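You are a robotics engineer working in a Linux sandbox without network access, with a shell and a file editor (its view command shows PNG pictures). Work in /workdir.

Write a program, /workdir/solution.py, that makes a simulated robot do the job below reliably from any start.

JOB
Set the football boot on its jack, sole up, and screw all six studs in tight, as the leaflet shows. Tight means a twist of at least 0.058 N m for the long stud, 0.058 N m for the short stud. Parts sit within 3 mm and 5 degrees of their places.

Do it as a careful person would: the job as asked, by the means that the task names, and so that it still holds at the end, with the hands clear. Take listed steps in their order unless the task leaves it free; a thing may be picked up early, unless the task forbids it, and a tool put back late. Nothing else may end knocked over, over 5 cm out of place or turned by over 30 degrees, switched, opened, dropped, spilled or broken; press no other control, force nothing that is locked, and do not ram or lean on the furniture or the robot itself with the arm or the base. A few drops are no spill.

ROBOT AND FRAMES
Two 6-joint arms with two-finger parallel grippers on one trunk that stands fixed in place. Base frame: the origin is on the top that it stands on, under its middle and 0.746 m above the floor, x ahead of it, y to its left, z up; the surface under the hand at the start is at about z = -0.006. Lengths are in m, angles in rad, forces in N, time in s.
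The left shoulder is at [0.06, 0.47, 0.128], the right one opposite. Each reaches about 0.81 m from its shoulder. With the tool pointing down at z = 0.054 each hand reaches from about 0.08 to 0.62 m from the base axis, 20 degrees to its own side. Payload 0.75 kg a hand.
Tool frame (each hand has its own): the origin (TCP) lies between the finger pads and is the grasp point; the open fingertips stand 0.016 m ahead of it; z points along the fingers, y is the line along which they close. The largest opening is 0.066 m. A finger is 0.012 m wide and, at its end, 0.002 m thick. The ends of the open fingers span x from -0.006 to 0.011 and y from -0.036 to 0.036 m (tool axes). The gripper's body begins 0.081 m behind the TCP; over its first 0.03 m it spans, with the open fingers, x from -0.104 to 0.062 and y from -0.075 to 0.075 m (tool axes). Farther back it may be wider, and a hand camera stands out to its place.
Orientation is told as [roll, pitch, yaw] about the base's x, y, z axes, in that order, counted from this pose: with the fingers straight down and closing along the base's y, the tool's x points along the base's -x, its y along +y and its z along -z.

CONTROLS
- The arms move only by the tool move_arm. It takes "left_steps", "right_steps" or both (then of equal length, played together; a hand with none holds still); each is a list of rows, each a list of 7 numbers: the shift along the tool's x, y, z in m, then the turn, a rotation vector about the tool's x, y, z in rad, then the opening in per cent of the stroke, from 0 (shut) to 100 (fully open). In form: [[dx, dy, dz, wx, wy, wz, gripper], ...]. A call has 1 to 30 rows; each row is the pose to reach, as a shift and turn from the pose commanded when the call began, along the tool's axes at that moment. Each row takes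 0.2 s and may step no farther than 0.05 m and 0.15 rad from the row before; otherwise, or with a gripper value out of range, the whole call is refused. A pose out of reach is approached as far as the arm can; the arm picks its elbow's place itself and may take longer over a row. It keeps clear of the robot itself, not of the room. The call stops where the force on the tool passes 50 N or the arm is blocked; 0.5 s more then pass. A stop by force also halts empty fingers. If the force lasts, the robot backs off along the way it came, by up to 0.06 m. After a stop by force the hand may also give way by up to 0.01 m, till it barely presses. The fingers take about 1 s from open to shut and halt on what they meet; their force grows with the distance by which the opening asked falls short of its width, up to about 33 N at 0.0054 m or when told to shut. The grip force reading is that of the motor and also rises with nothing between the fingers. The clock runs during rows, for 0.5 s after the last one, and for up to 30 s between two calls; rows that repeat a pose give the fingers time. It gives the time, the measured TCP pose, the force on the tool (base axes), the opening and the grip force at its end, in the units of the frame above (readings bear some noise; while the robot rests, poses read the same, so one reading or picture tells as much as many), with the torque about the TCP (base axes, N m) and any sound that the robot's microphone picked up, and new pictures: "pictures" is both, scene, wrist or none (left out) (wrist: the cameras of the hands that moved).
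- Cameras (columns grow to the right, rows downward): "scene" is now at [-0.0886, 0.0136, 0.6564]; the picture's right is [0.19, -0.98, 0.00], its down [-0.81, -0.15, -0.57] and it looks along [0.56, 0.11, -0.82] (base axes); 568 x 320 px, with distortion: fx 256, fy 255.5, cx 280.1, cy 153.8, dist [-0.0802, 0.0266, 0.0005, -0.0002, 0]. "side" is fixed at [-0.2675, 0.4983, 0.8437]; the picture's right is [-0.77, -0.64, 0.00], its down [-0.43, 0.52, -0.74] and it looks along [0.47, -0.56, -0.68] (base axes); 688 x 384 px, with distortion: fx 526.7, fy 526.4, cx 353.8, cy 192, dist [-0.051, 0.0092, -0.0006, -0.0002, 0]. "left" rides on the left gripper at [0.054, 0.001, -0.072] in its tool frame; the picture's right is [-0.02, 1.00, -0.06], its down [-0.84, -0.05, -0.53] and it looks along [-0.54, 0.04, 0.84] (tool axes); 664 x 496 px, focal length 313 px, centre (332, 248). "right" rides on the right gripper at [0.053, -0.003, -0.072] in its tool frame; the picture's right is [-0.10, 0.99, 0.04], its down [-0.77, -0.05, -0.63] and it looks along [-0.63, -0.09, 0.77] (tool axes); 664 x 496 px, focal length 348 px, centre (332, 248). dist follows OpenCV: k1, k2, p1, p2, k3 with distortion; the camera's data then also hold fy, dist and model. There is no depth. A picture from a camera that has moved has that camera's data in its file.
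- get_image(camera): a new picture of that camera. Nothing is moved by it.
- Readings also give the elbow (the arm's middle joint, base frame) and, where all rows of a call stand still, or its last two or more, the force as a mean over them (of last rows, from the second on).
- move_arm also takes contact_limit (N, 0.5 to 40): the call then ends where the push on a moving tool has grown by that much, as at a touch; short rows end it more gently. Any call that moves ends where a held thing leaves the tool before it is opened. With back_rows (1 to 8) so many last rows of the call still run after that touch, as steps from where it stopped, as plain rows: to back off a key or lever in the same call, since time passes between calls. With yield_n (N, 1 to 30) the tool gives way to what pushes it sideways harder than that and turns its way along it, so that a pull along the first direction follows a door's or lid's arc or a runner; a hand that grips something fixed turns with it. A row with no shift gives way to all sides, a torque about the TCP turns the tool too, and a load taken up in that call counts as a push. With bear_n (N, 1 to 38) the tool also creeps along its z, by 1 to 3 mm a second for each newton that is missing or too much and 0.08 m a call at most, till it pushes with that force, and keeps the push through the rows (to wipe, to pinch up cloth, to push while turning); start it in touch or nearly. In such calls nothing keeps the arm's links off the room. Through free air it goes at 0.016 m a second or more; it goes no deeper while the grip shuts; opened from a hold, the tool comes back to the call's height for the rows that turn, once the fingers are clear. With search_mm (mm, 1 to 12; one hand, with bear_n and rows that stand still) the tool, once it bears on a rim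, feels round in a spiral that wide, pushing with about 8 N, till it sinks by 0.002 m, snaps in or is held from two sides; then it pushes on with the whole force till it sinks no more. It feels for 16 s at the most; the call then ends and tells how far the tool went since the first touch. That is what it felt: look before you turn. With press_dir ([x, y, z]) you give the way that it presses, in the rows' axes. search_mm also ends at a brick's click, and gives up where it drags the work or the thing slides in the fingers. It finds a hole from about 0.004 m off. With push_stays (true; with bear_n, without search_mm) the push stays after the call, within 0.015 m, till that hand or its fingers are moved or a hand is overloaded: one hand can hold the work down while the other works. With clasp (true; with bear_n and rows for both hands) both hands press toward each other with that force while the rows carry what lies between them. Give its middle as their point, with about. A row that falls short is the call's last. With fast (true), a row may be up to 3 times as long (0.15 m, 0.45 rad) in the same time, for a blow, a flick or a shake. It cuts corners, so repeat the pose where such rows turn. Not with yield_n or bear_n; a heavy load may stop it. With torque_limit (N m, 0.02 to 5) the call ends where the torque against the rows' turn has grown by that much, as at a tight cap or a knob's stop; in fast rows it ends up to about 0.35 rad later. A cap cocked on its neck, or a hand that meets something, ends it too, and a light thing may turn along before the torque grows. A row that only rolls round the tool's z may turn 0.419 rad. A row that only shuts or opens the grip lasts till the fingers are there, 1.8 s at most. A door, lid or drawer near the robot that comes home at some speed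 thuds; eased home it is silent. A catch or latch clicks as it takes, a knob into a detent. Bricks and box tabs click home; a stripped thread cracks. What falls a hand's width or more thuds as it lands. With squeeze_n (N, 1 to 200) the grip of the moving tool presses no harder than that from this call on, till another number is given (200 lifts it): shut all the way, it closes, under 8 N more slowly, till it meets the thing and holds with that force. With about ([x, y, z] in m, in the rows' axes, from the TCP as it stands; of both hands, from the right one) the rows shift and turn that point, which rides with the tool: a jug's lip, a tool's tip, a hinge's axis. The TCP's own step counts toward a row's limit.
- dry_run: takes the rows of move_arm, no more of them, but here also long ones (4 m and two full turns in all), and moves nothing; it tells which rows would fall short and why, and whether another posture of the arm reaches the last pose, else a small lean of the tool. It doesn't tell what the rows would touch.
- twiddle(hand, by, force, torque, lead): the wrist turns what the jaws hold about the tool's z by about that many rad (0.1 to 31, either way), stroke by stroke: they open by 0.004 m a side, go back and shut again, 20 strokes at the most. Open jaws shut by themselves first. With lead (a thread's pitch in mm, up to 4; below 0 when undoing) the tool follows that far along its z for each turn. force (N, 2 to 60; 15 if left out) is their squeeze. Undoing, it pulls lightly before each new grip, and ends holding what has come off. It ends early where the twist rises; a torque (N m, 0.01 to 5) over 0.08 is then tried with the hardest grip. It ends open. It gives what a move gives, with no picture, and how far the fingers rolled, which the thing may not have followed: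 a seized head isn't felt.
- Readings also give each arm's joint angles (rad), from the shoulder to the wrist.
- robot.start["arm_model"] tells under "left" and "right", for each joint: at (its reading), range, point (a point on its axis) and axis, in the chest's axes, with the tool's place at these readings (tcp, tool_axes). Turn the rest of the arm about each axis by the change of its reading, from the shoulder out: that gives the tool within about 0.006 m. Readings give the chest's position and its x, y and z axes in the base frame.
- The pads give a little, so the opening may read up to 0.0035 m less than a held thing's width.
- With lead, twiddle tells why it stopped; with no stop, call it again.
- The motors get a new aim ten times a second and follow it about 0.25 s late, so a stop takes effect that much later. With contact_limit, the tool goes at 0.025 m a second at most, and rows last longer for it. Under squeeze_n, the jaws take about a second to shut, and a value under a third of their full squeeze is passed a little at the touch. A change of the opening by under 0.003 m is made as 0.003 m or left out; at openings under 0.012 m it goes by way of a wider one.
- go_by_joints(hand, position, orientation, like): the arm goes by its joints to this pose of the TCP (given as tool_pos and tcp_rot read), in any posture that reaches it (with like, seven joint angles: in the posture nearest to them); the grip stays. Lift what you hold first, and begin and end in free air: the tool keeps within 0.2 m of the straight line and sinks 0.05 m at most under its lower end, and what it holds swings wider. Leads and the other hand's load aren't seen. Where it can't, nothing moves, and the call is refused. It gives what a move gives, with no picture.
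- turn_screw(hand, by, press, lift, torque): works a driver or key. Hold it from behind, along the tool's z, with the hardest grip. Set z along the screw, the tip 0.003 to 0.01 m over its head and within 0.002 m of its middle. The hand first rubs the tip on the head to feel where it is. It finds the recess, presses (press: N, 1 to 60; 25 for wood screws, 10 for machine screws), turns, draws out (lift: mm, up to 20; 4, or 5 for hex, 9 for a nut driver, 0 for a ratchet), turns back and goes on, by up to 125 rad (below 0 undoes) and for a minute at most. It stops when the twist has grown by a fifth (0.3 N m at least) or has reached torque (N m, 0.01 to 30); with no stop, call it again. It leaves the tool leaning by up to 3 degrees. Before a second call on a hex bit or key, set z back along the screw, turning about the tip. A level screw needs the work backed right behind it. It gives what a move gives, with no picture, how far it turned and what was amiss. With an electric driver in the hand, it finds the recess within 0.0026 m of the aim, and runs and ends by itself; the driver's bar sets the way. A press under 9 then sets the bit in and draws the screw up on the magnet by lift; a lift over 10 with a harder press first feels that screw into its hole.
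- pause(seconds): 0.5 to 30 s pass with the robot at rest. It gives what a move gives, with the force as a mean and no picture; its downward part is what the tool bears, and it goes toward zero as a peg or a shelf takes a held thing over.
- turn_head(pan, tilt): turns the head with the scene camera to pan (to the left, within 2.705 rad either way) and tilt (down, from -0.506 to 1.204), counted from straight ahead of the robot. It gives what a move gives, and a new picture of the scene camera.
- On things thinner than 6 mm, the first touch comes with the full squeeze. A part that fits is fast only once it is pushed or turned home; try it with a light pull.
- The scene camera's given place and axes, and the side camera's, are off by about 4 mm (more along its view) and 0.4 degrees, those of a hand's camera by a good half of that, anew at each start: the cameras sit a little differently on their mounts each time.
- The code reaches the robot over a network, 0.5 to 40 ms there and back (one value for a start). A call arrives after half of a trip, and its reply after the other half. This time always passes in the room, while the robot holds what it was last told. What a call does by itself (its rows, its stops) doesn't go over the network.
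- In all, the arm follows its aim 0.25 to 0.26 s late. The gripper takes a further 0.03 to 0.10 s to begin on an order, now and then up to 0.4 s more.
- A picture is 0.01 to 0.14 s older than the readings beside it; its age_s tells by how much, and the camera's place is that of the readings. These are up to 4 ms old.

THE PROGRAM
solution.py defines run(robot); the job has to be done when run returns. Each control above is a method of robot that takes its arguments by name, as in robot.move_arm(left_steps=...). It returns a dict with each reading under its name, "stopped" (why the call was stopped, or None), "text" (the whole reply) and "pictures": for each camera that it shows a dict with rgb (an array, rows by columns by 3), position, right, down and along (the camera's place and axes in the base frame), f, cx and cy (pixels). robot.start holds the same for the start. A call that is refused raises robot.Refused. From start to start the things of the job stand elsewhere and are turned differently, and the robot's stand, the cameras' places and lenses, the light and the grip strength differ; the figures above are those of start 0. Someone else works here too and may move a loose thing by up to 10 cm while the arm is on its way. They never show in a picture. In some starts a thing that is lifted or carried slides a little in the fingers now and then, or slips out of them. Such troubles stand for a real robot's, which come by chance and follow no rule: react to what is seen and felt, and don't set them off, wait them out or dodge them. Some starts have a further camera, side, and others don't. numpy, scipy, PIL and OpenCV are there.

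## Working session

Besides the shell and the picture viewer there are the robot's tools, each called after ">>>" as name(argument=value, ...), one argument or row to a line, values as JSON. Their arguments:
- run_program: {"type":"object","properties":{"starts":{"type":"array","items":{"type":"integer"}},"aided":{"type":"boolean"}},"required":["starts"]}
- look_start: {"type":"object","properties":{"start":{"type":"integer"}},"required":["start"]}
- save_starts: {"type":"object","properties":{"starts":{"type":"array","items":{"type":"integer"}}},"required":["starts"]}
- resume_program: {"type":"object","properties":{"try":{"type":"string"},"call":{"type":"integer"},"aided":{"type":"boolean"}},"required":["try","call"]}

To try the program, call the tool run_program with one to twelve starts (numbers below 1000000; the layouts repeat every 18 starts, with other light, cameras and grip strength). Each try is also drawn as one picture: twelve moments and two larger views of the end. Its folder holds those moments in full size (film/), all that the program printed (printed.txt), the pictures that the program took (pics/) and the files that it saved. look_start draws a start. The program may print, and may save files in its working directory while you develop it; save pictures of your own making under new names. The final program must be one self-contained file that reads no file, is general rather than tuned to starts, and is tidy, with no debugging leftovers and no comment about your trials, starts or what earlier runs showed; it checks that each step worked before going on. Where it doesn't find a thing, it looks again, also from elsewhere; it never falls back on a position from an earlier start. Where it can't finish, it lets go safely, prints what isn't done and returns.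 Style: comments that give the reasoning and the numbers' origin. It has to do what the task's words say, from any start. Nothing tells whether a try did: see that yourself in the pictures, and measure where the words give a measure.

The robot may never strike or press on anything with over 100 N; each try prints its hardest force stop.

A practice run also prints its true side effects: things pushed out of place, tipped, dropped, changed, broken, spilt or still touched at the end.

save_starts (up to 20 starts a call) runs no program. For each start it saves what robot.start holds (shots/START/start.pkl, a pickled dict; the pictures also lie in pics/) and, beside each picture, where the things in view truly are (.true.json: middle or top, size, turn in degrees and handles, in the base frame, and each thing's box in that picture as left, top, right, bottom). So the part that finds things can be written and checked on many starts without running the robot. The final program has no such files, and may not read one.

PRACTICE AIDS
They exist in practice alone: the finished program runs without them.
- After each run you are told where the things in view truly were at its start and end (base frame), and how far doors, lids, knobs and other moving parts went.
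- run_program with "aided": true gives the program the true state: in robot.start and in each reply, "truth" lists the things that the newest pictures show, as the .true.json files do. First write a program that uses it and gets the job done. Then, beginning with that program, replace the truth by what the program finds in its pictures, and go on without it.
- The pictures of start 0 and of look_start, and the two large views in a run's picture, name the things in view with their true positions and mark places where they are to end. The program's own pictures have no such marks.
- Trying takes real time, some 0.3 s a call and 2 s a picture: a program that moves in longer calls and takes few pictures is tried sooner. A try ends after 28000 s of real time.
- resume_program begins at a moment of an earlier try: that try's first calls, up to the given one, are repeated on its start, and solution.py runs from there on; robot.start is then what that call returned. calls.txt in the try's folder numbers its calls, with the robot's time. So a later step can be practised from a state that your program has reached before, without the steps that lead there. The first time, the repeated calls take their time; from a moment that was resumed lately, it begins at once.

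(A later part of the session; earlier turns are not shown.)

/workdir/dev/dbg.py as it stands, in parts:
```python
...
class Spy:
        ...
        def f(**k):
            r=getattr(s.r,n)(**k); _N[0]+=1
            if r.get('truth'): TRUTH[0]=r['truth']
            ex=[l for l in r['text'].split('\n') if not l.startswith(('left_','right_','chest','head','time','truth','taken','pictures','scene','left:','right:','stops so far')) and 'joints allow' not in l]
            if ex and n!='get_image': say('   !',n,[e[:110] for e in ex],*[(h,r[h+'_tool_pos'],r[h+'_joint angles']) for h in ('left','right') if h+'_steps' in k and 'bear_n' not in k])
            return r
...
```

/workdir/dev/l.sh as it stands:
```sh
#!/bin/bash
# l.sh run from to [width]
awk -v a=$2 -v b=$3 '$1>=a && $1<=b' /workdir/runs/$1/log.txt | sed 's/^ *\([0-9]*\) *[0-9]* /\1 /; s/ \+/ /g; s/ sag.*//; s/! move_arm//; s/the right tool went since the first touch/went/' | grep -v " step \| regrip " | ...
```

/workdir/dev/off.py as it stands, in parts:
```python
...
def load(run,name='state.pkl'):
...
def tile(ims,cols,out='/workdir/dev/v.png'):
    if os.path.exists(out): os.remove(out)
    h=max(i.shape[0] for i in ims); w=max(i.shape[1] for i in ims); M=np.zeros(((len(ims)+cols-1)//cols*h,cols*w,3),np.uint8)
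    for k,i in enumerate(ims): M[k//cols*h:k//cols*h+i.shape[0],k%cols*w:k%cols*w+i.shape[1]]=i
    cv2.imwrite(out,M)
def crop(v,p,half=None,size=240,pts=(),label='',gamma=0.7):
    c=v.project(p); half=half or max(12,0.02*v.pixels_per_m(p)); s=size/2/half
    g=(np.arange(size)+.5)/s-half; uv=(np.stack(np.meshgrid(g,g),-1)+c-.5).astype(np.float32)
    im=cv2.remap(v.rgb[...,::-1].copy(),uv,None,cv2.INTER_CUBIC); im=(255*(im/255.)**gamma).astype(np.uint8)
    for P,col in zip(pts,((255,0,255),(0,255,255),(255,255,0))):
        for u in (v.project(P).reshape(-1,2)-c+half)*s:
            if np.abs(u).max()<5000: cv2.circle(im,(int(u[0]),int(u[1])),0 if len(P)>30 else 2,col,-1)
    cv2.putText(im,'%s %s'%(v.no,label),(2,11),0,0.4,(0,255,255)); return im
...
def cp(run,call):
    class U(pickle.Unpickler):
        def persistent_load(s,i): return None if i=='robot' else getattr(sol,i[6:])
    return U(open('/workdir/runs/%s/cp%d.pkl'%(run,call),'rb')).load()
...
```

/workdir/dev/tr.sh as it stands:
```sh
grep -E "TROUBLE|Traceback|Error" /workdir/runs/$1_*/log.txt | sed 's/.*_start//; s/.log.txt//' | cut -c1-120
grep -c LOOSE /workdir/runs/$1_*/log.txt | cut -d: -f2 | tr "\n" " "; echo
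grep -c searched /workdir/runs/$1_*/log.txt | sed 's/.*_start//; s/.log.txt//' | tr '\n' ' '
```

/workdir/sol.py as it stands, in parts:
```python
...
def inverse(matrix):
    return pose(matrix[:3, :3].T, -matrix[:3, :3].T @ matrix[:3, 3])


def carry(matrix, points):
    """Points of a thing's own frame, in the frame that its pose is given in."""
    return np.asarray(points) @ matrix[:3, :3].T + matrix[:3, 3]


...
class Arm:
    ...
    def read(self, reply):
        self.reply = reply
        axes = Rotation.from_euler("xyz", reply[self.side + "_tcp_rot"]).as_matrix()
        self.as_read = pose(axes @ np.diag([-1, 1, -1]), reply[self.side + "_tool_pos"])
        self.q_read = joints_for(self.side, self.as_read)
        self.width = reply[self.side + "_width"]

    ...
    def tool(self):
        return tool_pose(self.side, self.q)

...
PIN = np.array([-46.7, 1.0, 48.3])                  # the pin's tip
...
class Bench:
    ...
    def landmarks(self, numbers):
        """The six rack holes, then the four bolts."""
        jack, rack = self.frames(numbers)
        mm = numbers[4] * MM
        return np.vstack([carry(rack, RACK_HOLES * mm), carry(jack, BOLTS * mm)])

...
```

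```bash
cd /workdir && bash dev/tr.sh 051; grep -h TIGHT runs/051_*/log.txt | awk '{printf "%s ", $6; if(NR%6==0)print ""}'
```

```text
133: 284  538 TROUBLE the fingers have no hold on the standing stud
134: 187  399 TROUBLE the sole is not to be seen where it should be
135:  82  169 TROUBLE the fingers did not close on the short stud
135: 128  252 TROUBLE the fingers did not close on the short stud
135: 214  457 TROUBLE the boot does not sit on its jack
135: 249  544 TROUBLE the boot does not sit on its jack
135: 302  679 TROUBLE the right arm was stopped in row 22 (right hand): the held thing left the tool; the commanded pose
135: 321  718 TROUBLE the boot is not to be seen
135: 335  752 TROUBLE the boot is not to be seen
135: 349  788 TROUBLE the boot is not to be seen
135: 363  824 TROUBLE the boot is not to be seen
135: 377  862 TROUBLE the boot is not to be seen
135: 391  899 TROUBLE the boot is not to be seen
135: 405  935 TROUBLE the boot is not to be seen
135: 419  975 TROUBLE the boot is not to be seen
135: 433 1015 TROUBLE the boot is not to be seen
136: 601  858 TROUBLE the fingers have no hold on the standing stud
136: 868 1186 TROUBLE the sole is not to be seen where it should be
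137: 120  251 TROUBLE the right arm was stopped in row 6 (right hand): the force on the tool passed its limit at 52 N (t
137: 507  801 TROUBLE no short stud lies within reach
137: 515  819 TROUBLE no short stud lies within reach
137: 523  837 TROUBLE no short stud lies within reach
137: 531  859 TROUBLE no short stud lies within reach
141: 677 1028 TROUBLE the fingers have no hold on the standing stud
143:  52  132 TROUBLE a short stud no longer lies as it was seen
0 3 0 0 0 0 2 1 0 1 0 0 
132:1 133:1 134:1 135:7 136:1 137:1 138:1 139:1 140:1 141:1 142:1 143:1 5.563 5.650 5.600 5.626 5.623 5.609 
6.733 6.646 6.655 6.629 6.699 6.653 
6.631 6.132 6.123 6.105 6.134 6.143 
5.153 5.139 5.318 5.242 5.140 5.196 
4.679 4.655 4.669 4.658 4.669 5.176 
5.161 5.121 5.176 5.158 5.165 5.188 
6.055 6.057 6.053 6.073 6.053 6.054 
6.178 6.172 6.173 6.178 6.183 6.224 
5.282 5.286 5.278 5.376 5.201 5.326 
5.125 5.139 5.176 5.307 5.227 5.149 
6.616 6.611 6.618 6.595 6.633 6.651 
```

```bash
cd /workdir; dev/l.sh 051_start135 180 340 140; echo; dev/l.sh 051_start137 108 135 200
```

```text
187 held 0.447 [-0.27 0.52 -0.33] [-0.01 -0. -0. ]
190 held 0.422 [2.89 0.47 0.34] [ 0.01 -0.07 -0.03]
192 held 0.452 [-2.16 -0.01 1.4 ] [ 0.01 0.17 -0. ]
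199 held 0.394 [-2.88 0.08 5.45] [ 0.01 0.57 -0.01]
199 searched [ 29.74 7.66 -25.85] slope -0.401 w53.4 g28 F[-3.8 1.5 1.7] T[-0.17 -0.11 -0.17]
201 held 0.369 [ 0.15 -0.29 0.07] [-0. 0. -0.]
203 held 0.369 [ 0.1 0.62 -0.14] [ 0. 0.04 -0. ]
210 held 0.357 [ 0.07 -2.49 6.33] [-0. 0.27 -0.06]
210 searched [ 4.85 -3.73 -14.89] slope -0.126 w53.5 g28 F[-15. -3.9 4.1] T[-0.44 -0.13 -0.56]
214 seated 46 0.713 [ 1.36 -3.75 0.21] [-0.05 -0.03 0.2 ]
214 TROUBLE the boot does not sit on its jack
216 seated 47 0.717 [ 0.9 -3.48 0.05] [-0.05 -0.03 0.2 ]
218 nearer 0.725 [287.97 36.98 109.56]
223 held 0.462 [ 0.14 -0.39 -0.09] [-0. 0. 0.01]
225 held 0.441 [ 0.26 -0.07 0.26] [-0. -0. -0.]
227 held 0.459 [-2.37 0.04 1.95] [ 0.01 0.2 -0. ]
234 held 0.419 [-2.89 0.32 4.7 ] [ 0.03 0.47 -0.02]
234 searched [ 21.12 3.4 -23.03] slope -0.312 w54.3 g32 F[-6.8 -1.2 3.6] T[-0.31 -0.16 -0.42]
236 held 0.413 [-0.19 0.2 -0.23] [-0. -0. 0.]
238 held 0.385 [0.31 0.17 0.81] [ 0.01 0.1 -0.03]
245 held 0.406 [-3. 0.33 8.12] [-0.05 0.21 -0.09]
245 searched [ 1.22 -9.41 -8.47] slope -0.074 w54.5 g32 F[-16.6 -7.8 3.4] T[-0.37 -0.12 -0.68]
249 seated 56 0.673 [ 2.79 5.23 -0.98] [ 0.02 -0.04 0.12]
249 TROUBLE the boot does not sit on its jack
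251 seated 57 0.701 [ 2.79 5.4 -0.49] [ 0.03 -0.03 0.12]
253 nearer 0.715 [279.12 33.1 111.04]
259 held 0.446 [-0.31 -0.15 0.38] [-0.01 -0. 0. ]
261 held 0.440 [ 0.13 -0.16 0.09] [-0. -0. -0.]
263 held 0.456 [-1.61 0.19 1.38] [ 0. 0.15 -0.01]
270 held 0.441 [-1.71 0.23 3.54] [-0. 0.36 -0.02]
270 searched [ 13.62 0.74 -13.53] slope -0.204 w54.5 g31 F[-9.7 -7.5 3.2] T[-0.02 -0.12 -0.36]
272 held 0.438 [-0.02 0.09 -0.32] [ 0. 0. -0.]
274 held 0.426 [0.13 0.72 0.89] [-0. 0.09 -0.03]
281 held 0.329 [1.64 2.68 6.83] [ 0.12 0.34 -0.05]
281 searched [ 14.88 3.67 -13.32] slope -0.204 w53.4 g27 F[-11.7 -5.6 3.1] T[-0.01 0.01 -0.52]
283 held 0.425 [-3.94 0.79 3.46] [ 0. -0. 0.05]
285 held 0.426 [-1.83 -0.4 6.59] [-0.13 0.04 -0.05]
292 held 0.466 [-2.89 0.3 1.05] [ 0.01 -0.02 -0.02]
292 searched [ -0.79 -10.39 14.26] slope 0.096 w53.8 g29 F[-11.2 -4.8 3.3] T[-0.14 0.04 -0.17]
294 held 0.474 [-2.51 0.98 4.14] [ 0.06 -0. 0.04]
296 held 0.420 [-0.17 3.77 1.07] [ 0. -0. -0.02]
302  ['stopped in row 22 (right hand): the held thing left the tool; the commanded pose is now the measured one']
302 TROUBLE the right arm was stopped in row 22 (right hand): the held thing left the tool; the commanded pose is now the measured one
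307 seated 71 0.097 [-0.94 2.22 2.03] [0. 0. 0.06]
312 boot 0.167 0.192 [-0.17 0.08 -0.98]
316 boot 0.002 0.156 [0. 0. 1.]
321 boot 0.407 0.084 [-0.03 0.33 -0.94]
321 TROUBLE the boot is not to be seen
323 seated 78 0.098 [-3.45 5.76 5.13] [0. 0. 0.]
327 boot 0.255 0.197 [ 0.14 0.11 -0.98]
331 boot 0.198 0.134 [-0.09 -0.19 -0.98]
335 boot 0.227 0.183 [-0.09 0.24 -0.97]
335 TROUBLE the boot is not to be seen
337 seated 85 0.104 [-0.49 5.38 6.08] [0. 0. 0.01]

115 inspect 27 short 1.394 [119.98 140.45 -2.72] est y31 t89 | truth None 0.495
120  ['stopped in row 6 (right hand): the force on the tool passed its limit at 52 N (the readings are from after the'] ('right', [0.2342, -0.095, 0.0388], [0.923, 0.159, 0.0, 2.29, 1.45, 0.454, 1.48]
120 TROUBLE the right arm was stopped in row 6 (right hand): the force on the tool passed its limit at 52 N (the readings are from after the stop); the commanded pose is now the measured one
120 checkpoint 120 cleared
125 boot 0.966 0.006 [0. 0. 1.]
127 boot close 0.870 [0.49 0.07 0. ] [0. 0. 1.]
131 grasped w24.6 g33 F[ 3.8 -4.7 2.4] T[ 0.34 0.16 -0.04]
```

```bash
cd /workdir && dev/l.sh 051_start135 160 186 140; cd dev; cat > t62.py <<'E'
from off import *
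w,V,S=load(sys.argv[1])
ks=[v.no for v in V if v.call in map(int,sys.argv[2:])]
ims=[]
for k in ks:
    im=cv2.resize(V[k].rgb[...,::-1],(332,248)); cv2.putText(im,'%d v%d %s'%(V[k].call,k,V[k].arm and V[k].arm.side),(3,14),0,.5,(0,255,255)); ims.append(im)
tile(ims,4)
E
python3 t62.py 051_start135 187 190 192 199 214 249 307 321; cd ..; for r in 040 051; do grep -h searched runs/${r}_*/log.txt | cut -c1-5,10-130 | sed 's/ \+/ /g; s/ T\[.*//' ; done
```

```text
163 inspect 34 short 1.580 [120.3 89.56 8.47] est y-59 t89 | truth None 0.589
163 checkpoint 163 cleared
165 boot 0.908 0.023 [0. 0. 1.]
167 boot close 0.863 [ 0.01 -0.01 0. ] [0. 0. 1.]
170 grasped w25.2 g33 F[ 1.7 -1.6 0. ] T[ 0.12 -0.04 -0.03]
176 passing [ 0.81 -1.01 -2.78] [-0. 0.03 -0. ] 0.608
179 nearer 0.657 [138.44 -65.32 173.15]
 156 searched [ -0.47 0.91 -15.68] slope 0.001 w54.0 g33 F[ -6.5 -12.5 2. ]
 153 searched [ -0.7 -0.32 -16.3 ] slope 0.003 w51.9 g32 F[-3.5 -5.3 3.5]
 158 searched [ -1.26 1.82 -16.28] slope -0.000 w55.1 g32 F[ -5.7 -12.7 6.4]
 170 searched [-1.69 1.05 -0.69] slope 0.119 w53.6 g31 F[ -5.3 -14. 5.4]
 172 searched [-1.63 0.99 -0.9 ] slope 0.091 w53.3 g31 F[ -6.6 -19.3 5. ]
 174 searched [-1.3 1.08 -1.38] slope -0.054 w53.3 g31 F[ -6.8 -18.3 3.8]
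 176 searched [ -0.61 0.67 -16.24] slope 0.008 w53.1 g30 F[ 2.2 10.4 3.5]
 176 searched [-2.13 0.04 1.34] slope 0.135 w50.8 g30 F[-12.4 -29.2 2.3]
 178 searched [ -1.01 -0.24 -14.1 ] slope 0.014 w50.8 g30 F[-4.6 -7.1 3.8]
 155 searched [ -0.95 0.4 -15.75] slope 0.003 w53.2 g29 F[ -5.1 -12.2 3.6]
 128 searched [ -0.17 -1.19 -15.52] slope 0.009 w54.8 g32 F[ -6.2 -12.3 3.4]
 119 searched [ -0.86 -0.77 -15.52] slope -0.005 w50.5 g28 F[ -9. -12.9 6.4]
 220 searched [ -0.12 -1.48 -14.85] slope -0.002 w53.1 g34 F[ -5.6 -13.4 5.4]
 171 searched [ -0.87 0.72 -16.56] slope 0.002 w53.8 g33 F[-5.7 -9.7 4. ]
 132 searched [ -0.34 0.06 -17.13] slope 0.002 w55.4 g33 F[-4.1 -8.6 5.4]
 182 searched [ -1.23 0.24 -16.39] slope 0.003 w54.8 g33 F[ -5.8 -13.8 4.6]
 176 searched [ -1.02 0.65 -14.89] slope -0.001 w52.0 g32 F[ -7.5 -16. 2.6]
 147 searched [ -0.68 1.32 -13.47] slope 0.009 w50.9 g33 F[ -7.6 -13.1 4.3]
 157 searched [ -0.18 -2.37 -14.44] slope -0.000 w52.9 g33 F[ -9.2 -13. 3. ]
 199 searched [ 29.74 7.66 -25.85] slope -0.401 w53.4 g28 F[-3.8 1.5 1.7]
 210 searched [ 4.85 -3.73 -14.89] slope -0.126 w53.5 g28 F[-15. -3.9 4.1]
 234 searched [ 21.12 3.4 -23.03] slope -0.312 w54.3 g32 F[-6.8 -1.2 3.6]
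 245 searched [ 1.22 -9.41 -8.47] slope -0.074 w54.5 g32 F[-16.6 -7.8 3.4]
 270 searched [ 13.62 0.74 -13.53] slope -0.204 w54.5 g31 F[-9.7 -7.5 3.2]
 281 searched [ 14.88 3.67 -13.32] slope -0.204 w53.4 g27 F[-11.7 -5.6 3.1]
 292 searched [ -0.79 -10.39 14.26] slope 0.096 w53.8 g29 F[-11.2 -4.8 3.3]
 124 searched [ -1.13 -0.37 -16.13] slope 0.003 w54.6 g33 F[ -5.6 -12.3 1.8]
 157 searched [ -0.47 1.11 -16.51] slope -0.005 w53.1 g33 F[ -6.8 -14.3 3.5]
 155 searched [ -1.08 1.48 -16.92] slope 0.002 w53.1 g31 F[-5.5 -8.8 3.2]
 122 searched [ -0.79 0.52 -16.64] slope -0.001 w53.9 g32 F[ -5.3 -13.4 4.3]
 156 searched [ -1.55 2.34 -17.88] slope -0.002 w55.1 g32 F[-4.1 -9.9 5.1]
 191 searched [ -0.58 0.06 -16.32] slope 0.006 w54.6 g33 F[ -6.1 -12.1 4.7]
 133 searched [ -1.51 -0.4 -14.35] slope 0.004 w51.2 g32 F[ -7.5 -15.2 3.2]
 167 searched [ -1.15 0.12 -17.43] slope -0.001 w55.2 g31 F[ -5.9 -12.3 1.8]
```

View /workdir/dev/v.png

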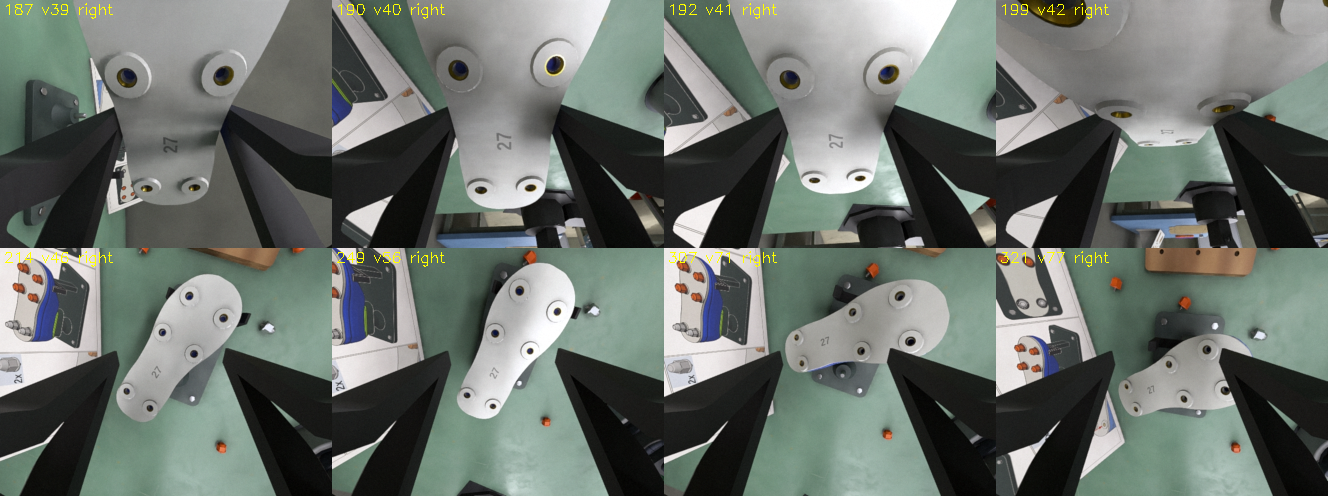

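```bash
cd /workdir/dev && cat > t66.py <<'E'
from off import *
import glob
for d in sorted(glob.glob('../runs/051_*')+glob.glob('../runs/040_*')+glob.glob('../runs/038_start99')):
    run=d.split('/')[-1]
    calls=sorted(int(f.split('cp')[-1][:-4]) for f in glob.glob(d+'/cp*'))
    S=pickle.load(open(d+'/state.pkl','rb')); s=cp(run,calls[1]); mm=s.bench.mm; P=S['pics']
    ks=[k for k,p in enumerate(P) if any(n[0]=='held' for n in p.get('note',[]))]
    out=[]
    for k in (ks[1:3] if '135' not in run else ks[1:3]+ks[8:10]+ks[15:17]):
        s.right.read(P[k]['reply']); b=inverse(s.bench.jack)@s.right.tool@P[k+1]['held']
        out.append('toe y%5.1f z%4.0f hole y%5.1f roll%5.2f slope%5.2f'%(carry(b,np.array([103,6,10])*mm)[1]/mm,carry(b,np.array([103,6,10])*mm)[2]/mm,carry(b,np.array([0,0,80])*mm)[1]/mm,b[2,1],-b[2,0]))
    print(run[-3:],' | '.join(out))
w,V,S=load('051_start135'); print(w.bench.numbers,w.right.errors)
j=w.bench.jack; mm=w.bench.mm
cr=np.array([(x,y,z) for x in (50,63) for y in (-50,-43,33,40) for z in (101,)])*mm
ims=[crop(V[k],carry(j,np.array([20,0,60])*mm),half=130,size=440,pts=[carry(j,cr),w.bench.landmarks(w.bench.numbers),carry(j,PIN[None]*mm)]) for k in (2,46,77)]
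tile(ims,3)
E
python3 t66.py
```

```text
t99 toe y-10.9 z 139 hole y -6.9 roll 0.02 slope 0.13 | toe y -6.9 z 113 hole y -2.0 roll 0.00 slope 0.14
120 toe y -6.3 z 132 hole y -0.5 roll 0.01 slope 0.11 | toe y -5.1 z 111 hole y -0.1 roll 0.01 slope 0.13
121 toe y -5.5 z 128 hole y -3.7 roll 0.00 slope 0.12 | toe y -5.1 z 117 hole y  0.4 roll 0.00 slope 0.14
122 toe y -4.7 z 139 hole y  1.3 roll-0.01 slope 0.12 | toe y -5.1 z 109 hole y -0.3 roll 0.01 slope 0.13
123 toe y -5.5 z 135 hole y  0.2 roll 0.01 slope 0.11 | toe y -6.0 z 112 hole y -0.7 roll 0.00 slope 0.13
124 toe y -4.4 z 132 hole y  1.1 roll-0.01 slope 0.20 | toe y -5.7 z 121 hole y  1.2 roll-0.01 slope 0.15
125 toe y -5.3 z 132 hole y -2.5 roll-0.01 slope 0.11 | toe y -6.1 z 112 hole y -0.6 roll 0.01 slope 0.13
126 toe y -8.0 z 140 hole y -2.2 roll-0.00 slope 0.14 | toe y -6.2 z 113 hole y -0.3 roll 0.00 slope 0.14
127 toe y -6.3 z 135 hole y -1.3 roll 0.02 slope 0.12 | toe y -7.3 z 113 hole y -1.3 roll 0.00 slope 0.13
128 toe y -4.6 z 139 hole y  0.3 roll 0.01 slope 0.12 | toe y -4.2 z 111 hole y  1.5 roll 0.00 slope 0.13
129 toe y -9.1 z 141 hole y -4.0 roll 0.01 slope 0.11 | toe y -5.8 z 112 hole y  0.0 roll-0.00 slope 0.13
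130 toe y -4.7 z 139 hole y  1.4 roll 0.00 slope 0.13 | toe y -4.1 z 114 hole y  1.8 roll-0.00 slope 0.13
131 toe y -8.4 z 127 hole y -3.4 roll 0.01 slope 0.10 | toe y -5.9 z 111 hole y -0.4 roll 0.01 slope 0.13
132 toe y -3.7 z 139 hole y  2.8 roll-0.00 slope 0.12 | toe y -6.1 z 106 hole y -1.0 roll 0.00 slope 0.13
133 toe y -5.9 z 138 hole y  0.4 roll 0.00 slope 0.12 | toe y -6.2 z 114 hole y -0.6 roll 0.01 slope 0.14
134 toe y-11.0 z 133 hole y -5.3 roll 0.01 slope 0.11 | toe y -6.0 z 113 hole y  0.2 roll 0.00 slope 0.14
135 toe y -4.3 z 135 hole y -1.1 roll-0.01 slope 0.20 | toe y -8.7 z 124 hole y -3.6 roll 0.00 slope-0.02 | toe y -4.5 z 144 hole y  0.6 roll 0.01 slope 0.14 | toe y -8.4 z 125 hole y -3.0 roll-0.01 slope-0.06 | toe y -7.8 z 141 hole y -1.8 roll 0.01 slope 0.13 | toe y -7.8 z 123 hole y -2.8 roll 0.00 slope 0.00
136 toe y -3.2 z 133 hole y  2.3 roll 0.01 slope 0.10 | toe y -4.5 z 106 hole y  1.6 roll 0.01 slope 0.12
137 toe y -5.1 z 139 hole y -0.4 roll 0.00 slope 0.11 | toe y -6.4 z 112 hole y -1.2 roll 0.01 slope 0.13
138 toe y -6.1 z 136 hole y -0.6 roll-0.01 slope 0.13 | toe y -5.3 z 113 hole y -0.1 roll 0.00 slope 0.14
139 toe y -5.3 z 137 hole y  0.9 roll 0.01 slope 0.11 | toe y -5.2 z 112 hole y  0.1 roll 0.00 slope 0.13
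140 toe y -8.5 z 140 hole y -4.7 roll 0.01 slope 0.12 | toe y -6.5 z 111 hole y -1.4 roll 0.01 slope 0.13
141 toe y -5.3 z 134 hole y  0.1 roll 0.01 slope 0.11 | toe y -5.2 z 111 hole y  0.4 roll 0.00 slope 0.13
142 toe y -4.3 z 134 hole y  2.1 roll-0.00 slope 0.12 | toe y -4.9 z 113 hole y  1.2 roll-0.01 slope 0.14
143 toe y -3.6 z 128 hole y  1.7 roll 0.01 slope 0.09 | toe y -4.8 z 110 hole y  1.2 roll-0.00 slope 0.12
[ 0.29 -0.01  0.   -1.35  0.98  0.2  -0.01  0.04] [ 0.02 -0.   -0.01 -0.01 -0.    0.05  0.   -0.   -0.   -0.    0.   -0.    0.    0.  ]
```

View /workdir/dev/v.png

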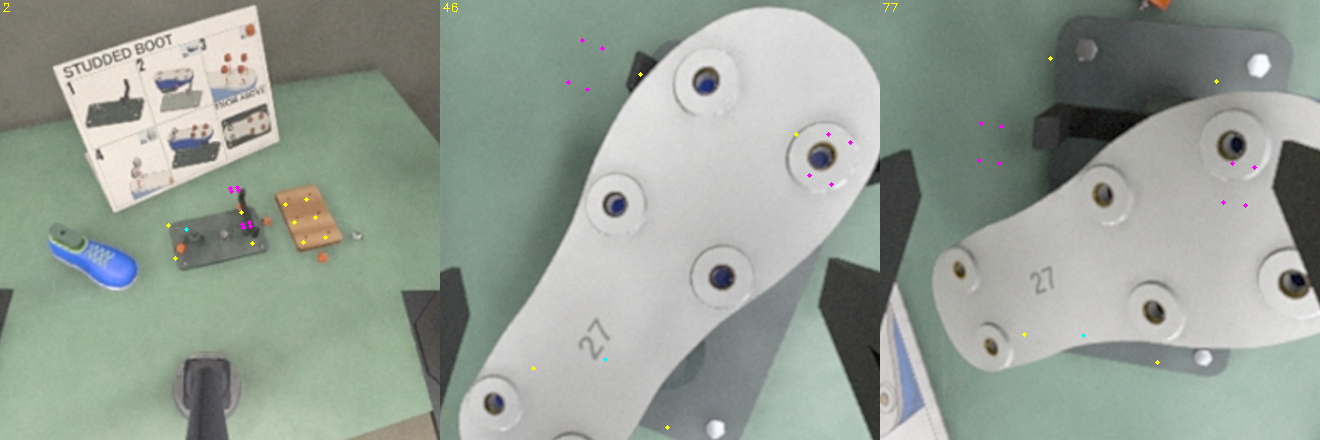

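```bash
cd /workdir; cd dev; cat t25.py; cat > t67.py <<'E'
from off import *
import glob
np.set_printoptions(precision=1)
rows=[]
for d in sorted(glob.glob('../runs/03[2-9]_*')+glob.glob('../runs/040_*')+glob.glob('../runs/051_*')):
    try: S=pickle.load(open(d+'/state.pkl','rb'))
    except Exception: continue
    if not S['sight']: continue
    n,g=S['numbers'],S['guess']; c=np.bincount([k for s in S['sight'].values() for k in s],minlength=10)
    rows.append((int(d.split('start')[1])%18,d.split('/')[-1],(n-g)[[0,1,3,5]]*1e3,n[5:]*1e3,c[6:]))
print(len(rows))
for r in sorted(rows,key=lambda r:r[4].sum())[:8]: print(*r)
print()
for r in sorted(rows,key=lambda r:-abs(r[2][2]))[:6]: print(*r)
print()
for r in rows:
    if r[0]==9: print(*r)
a=np.array([r[3] for r in rows]); print(np.percentile(a,[0,2,50,98,100],axis=0))
E
python3 t67.py
```

```text
from off import *
import glob,multiprocessing as mp
cv2.setNumThreads(1)
def resolve(run):
    w,V,S=load(run); b=w.bench; w.boot=V[5].boot; m=b.solve(6)
    for reach in (6,2):
        for v in list(b.sightings): b.note_landmarks(v,reach,Solids(w.furniture()))
        m=b.solve(6)
    for v in V:
        if v.arm: v.place(v.arm.errors)
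    return w,V,S,m
def one(r):
    w,V,S,m=resolve(r[8:]); b=w.bench; tb=[t for t in V[2].truth if 'boot' in t['name']][0]
    print(r[17:],'miss %.2f s%.3f/%.3f z%.1f/%.0f'%(m,b.numbers[4],tb['size'][0]/.182,b.table*1e3,tb['foot_top_z'][0]*1e3),*['| %s'%np.round(a.errors[[6,7,11,12,13]]*1e3,1) for a in w.arms],b.numbers[6:]*1e3,flush=True)
if __name__=='__main__':
    with mp.Pool(2) as p: p.map(one,sorted(glob.glob('../runs/026_*')))
105
5 035_start59 [11.1  4.9 12.4 -0.8] [167.9   3.2  12.8] [1 0 1 0]
9 051_start135 [ 4.5 17.6  3.3  8. ] [197.2 -11.4  41.8] [2 0 0 4]
0 032_start54 [-1.6  8.2 18.   3.6] [190.2   0.6   1.5] [2 3 6 8]
16 040_start124 [ 8.3  3.1  6.  -0.9] [190.2   0.8   0.5] [5 2 5 8]
7 035_start79 [ 3.3 -2.4  7.4  2.7] [190.4   0.6  -0.1] [4 7 4 9]
8 039_start116 [-1.7  6.2 31.4 -2.5] [190.8   0.7   3.2] [6 4 8 6]
13 040_start121 [15.7  5.2  8.4  0.6] [189.6   0.6  -0.3] [8 1 6 9]
4 032_start58 [ 0.8  1.9 12.1  2.6] [190.2   0.8   0.4] [5 5 6 9]

5 038_start95 [ 7.5  5.2 54.6  0.4] [190.1   0.4  -1. ] [8 7 9 9]
9 033_start63 [-8.1  0.7 46.2  0.3] [190.1   1.    1.7] [10  7  5  8]
5 040_start131 [12.7  5.9 44.8  0.2] [189.9   0.5  -1.9] [7 7 7 9]
4 035_start76 [ 7.  -1.9 43.9  5.1] [190.4   0.6  -0.4] [6 6 6 8]
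9 032_start63 [-9.   1.6 43.4  0.6] [190.    0.8   0.2] [ 7  6 10 11]
5 034_start59 [ 7.7  9.4 39.5  4. ] [190.2   0.5  -0.2] [4 6 9 9]

9 032_start63 [-9.   1.6 43.4  0.6] [190.    0.8   0.2] [ 7  6 10 11]
9 033_start63 [-8.1  0.7 46.2  0.3] [190.1   1.    1.7] [10  7  5  8]
9 036_start81 [ 1.5 -5.7 29.   2.9] [190.1   0.6  -0.9] [ 4  5  9 10]
9 038_start99 [ 1.4  2.1 25.1  0.5] [190.1   0.6   1.2] [ 8  3 11  7]
9 051_start135 [ 4.5 17.6  3.3  8. ] [197.2 -11.4  41.8] [2 0 0 4]
[[167.9 -11.4  -2.9]
 [189.4   0.2  -2. ]
 [190.1   0.7  -0. ]
 [190.8   1.3   3.2]
 [197.2   3.2  41.8]]
```

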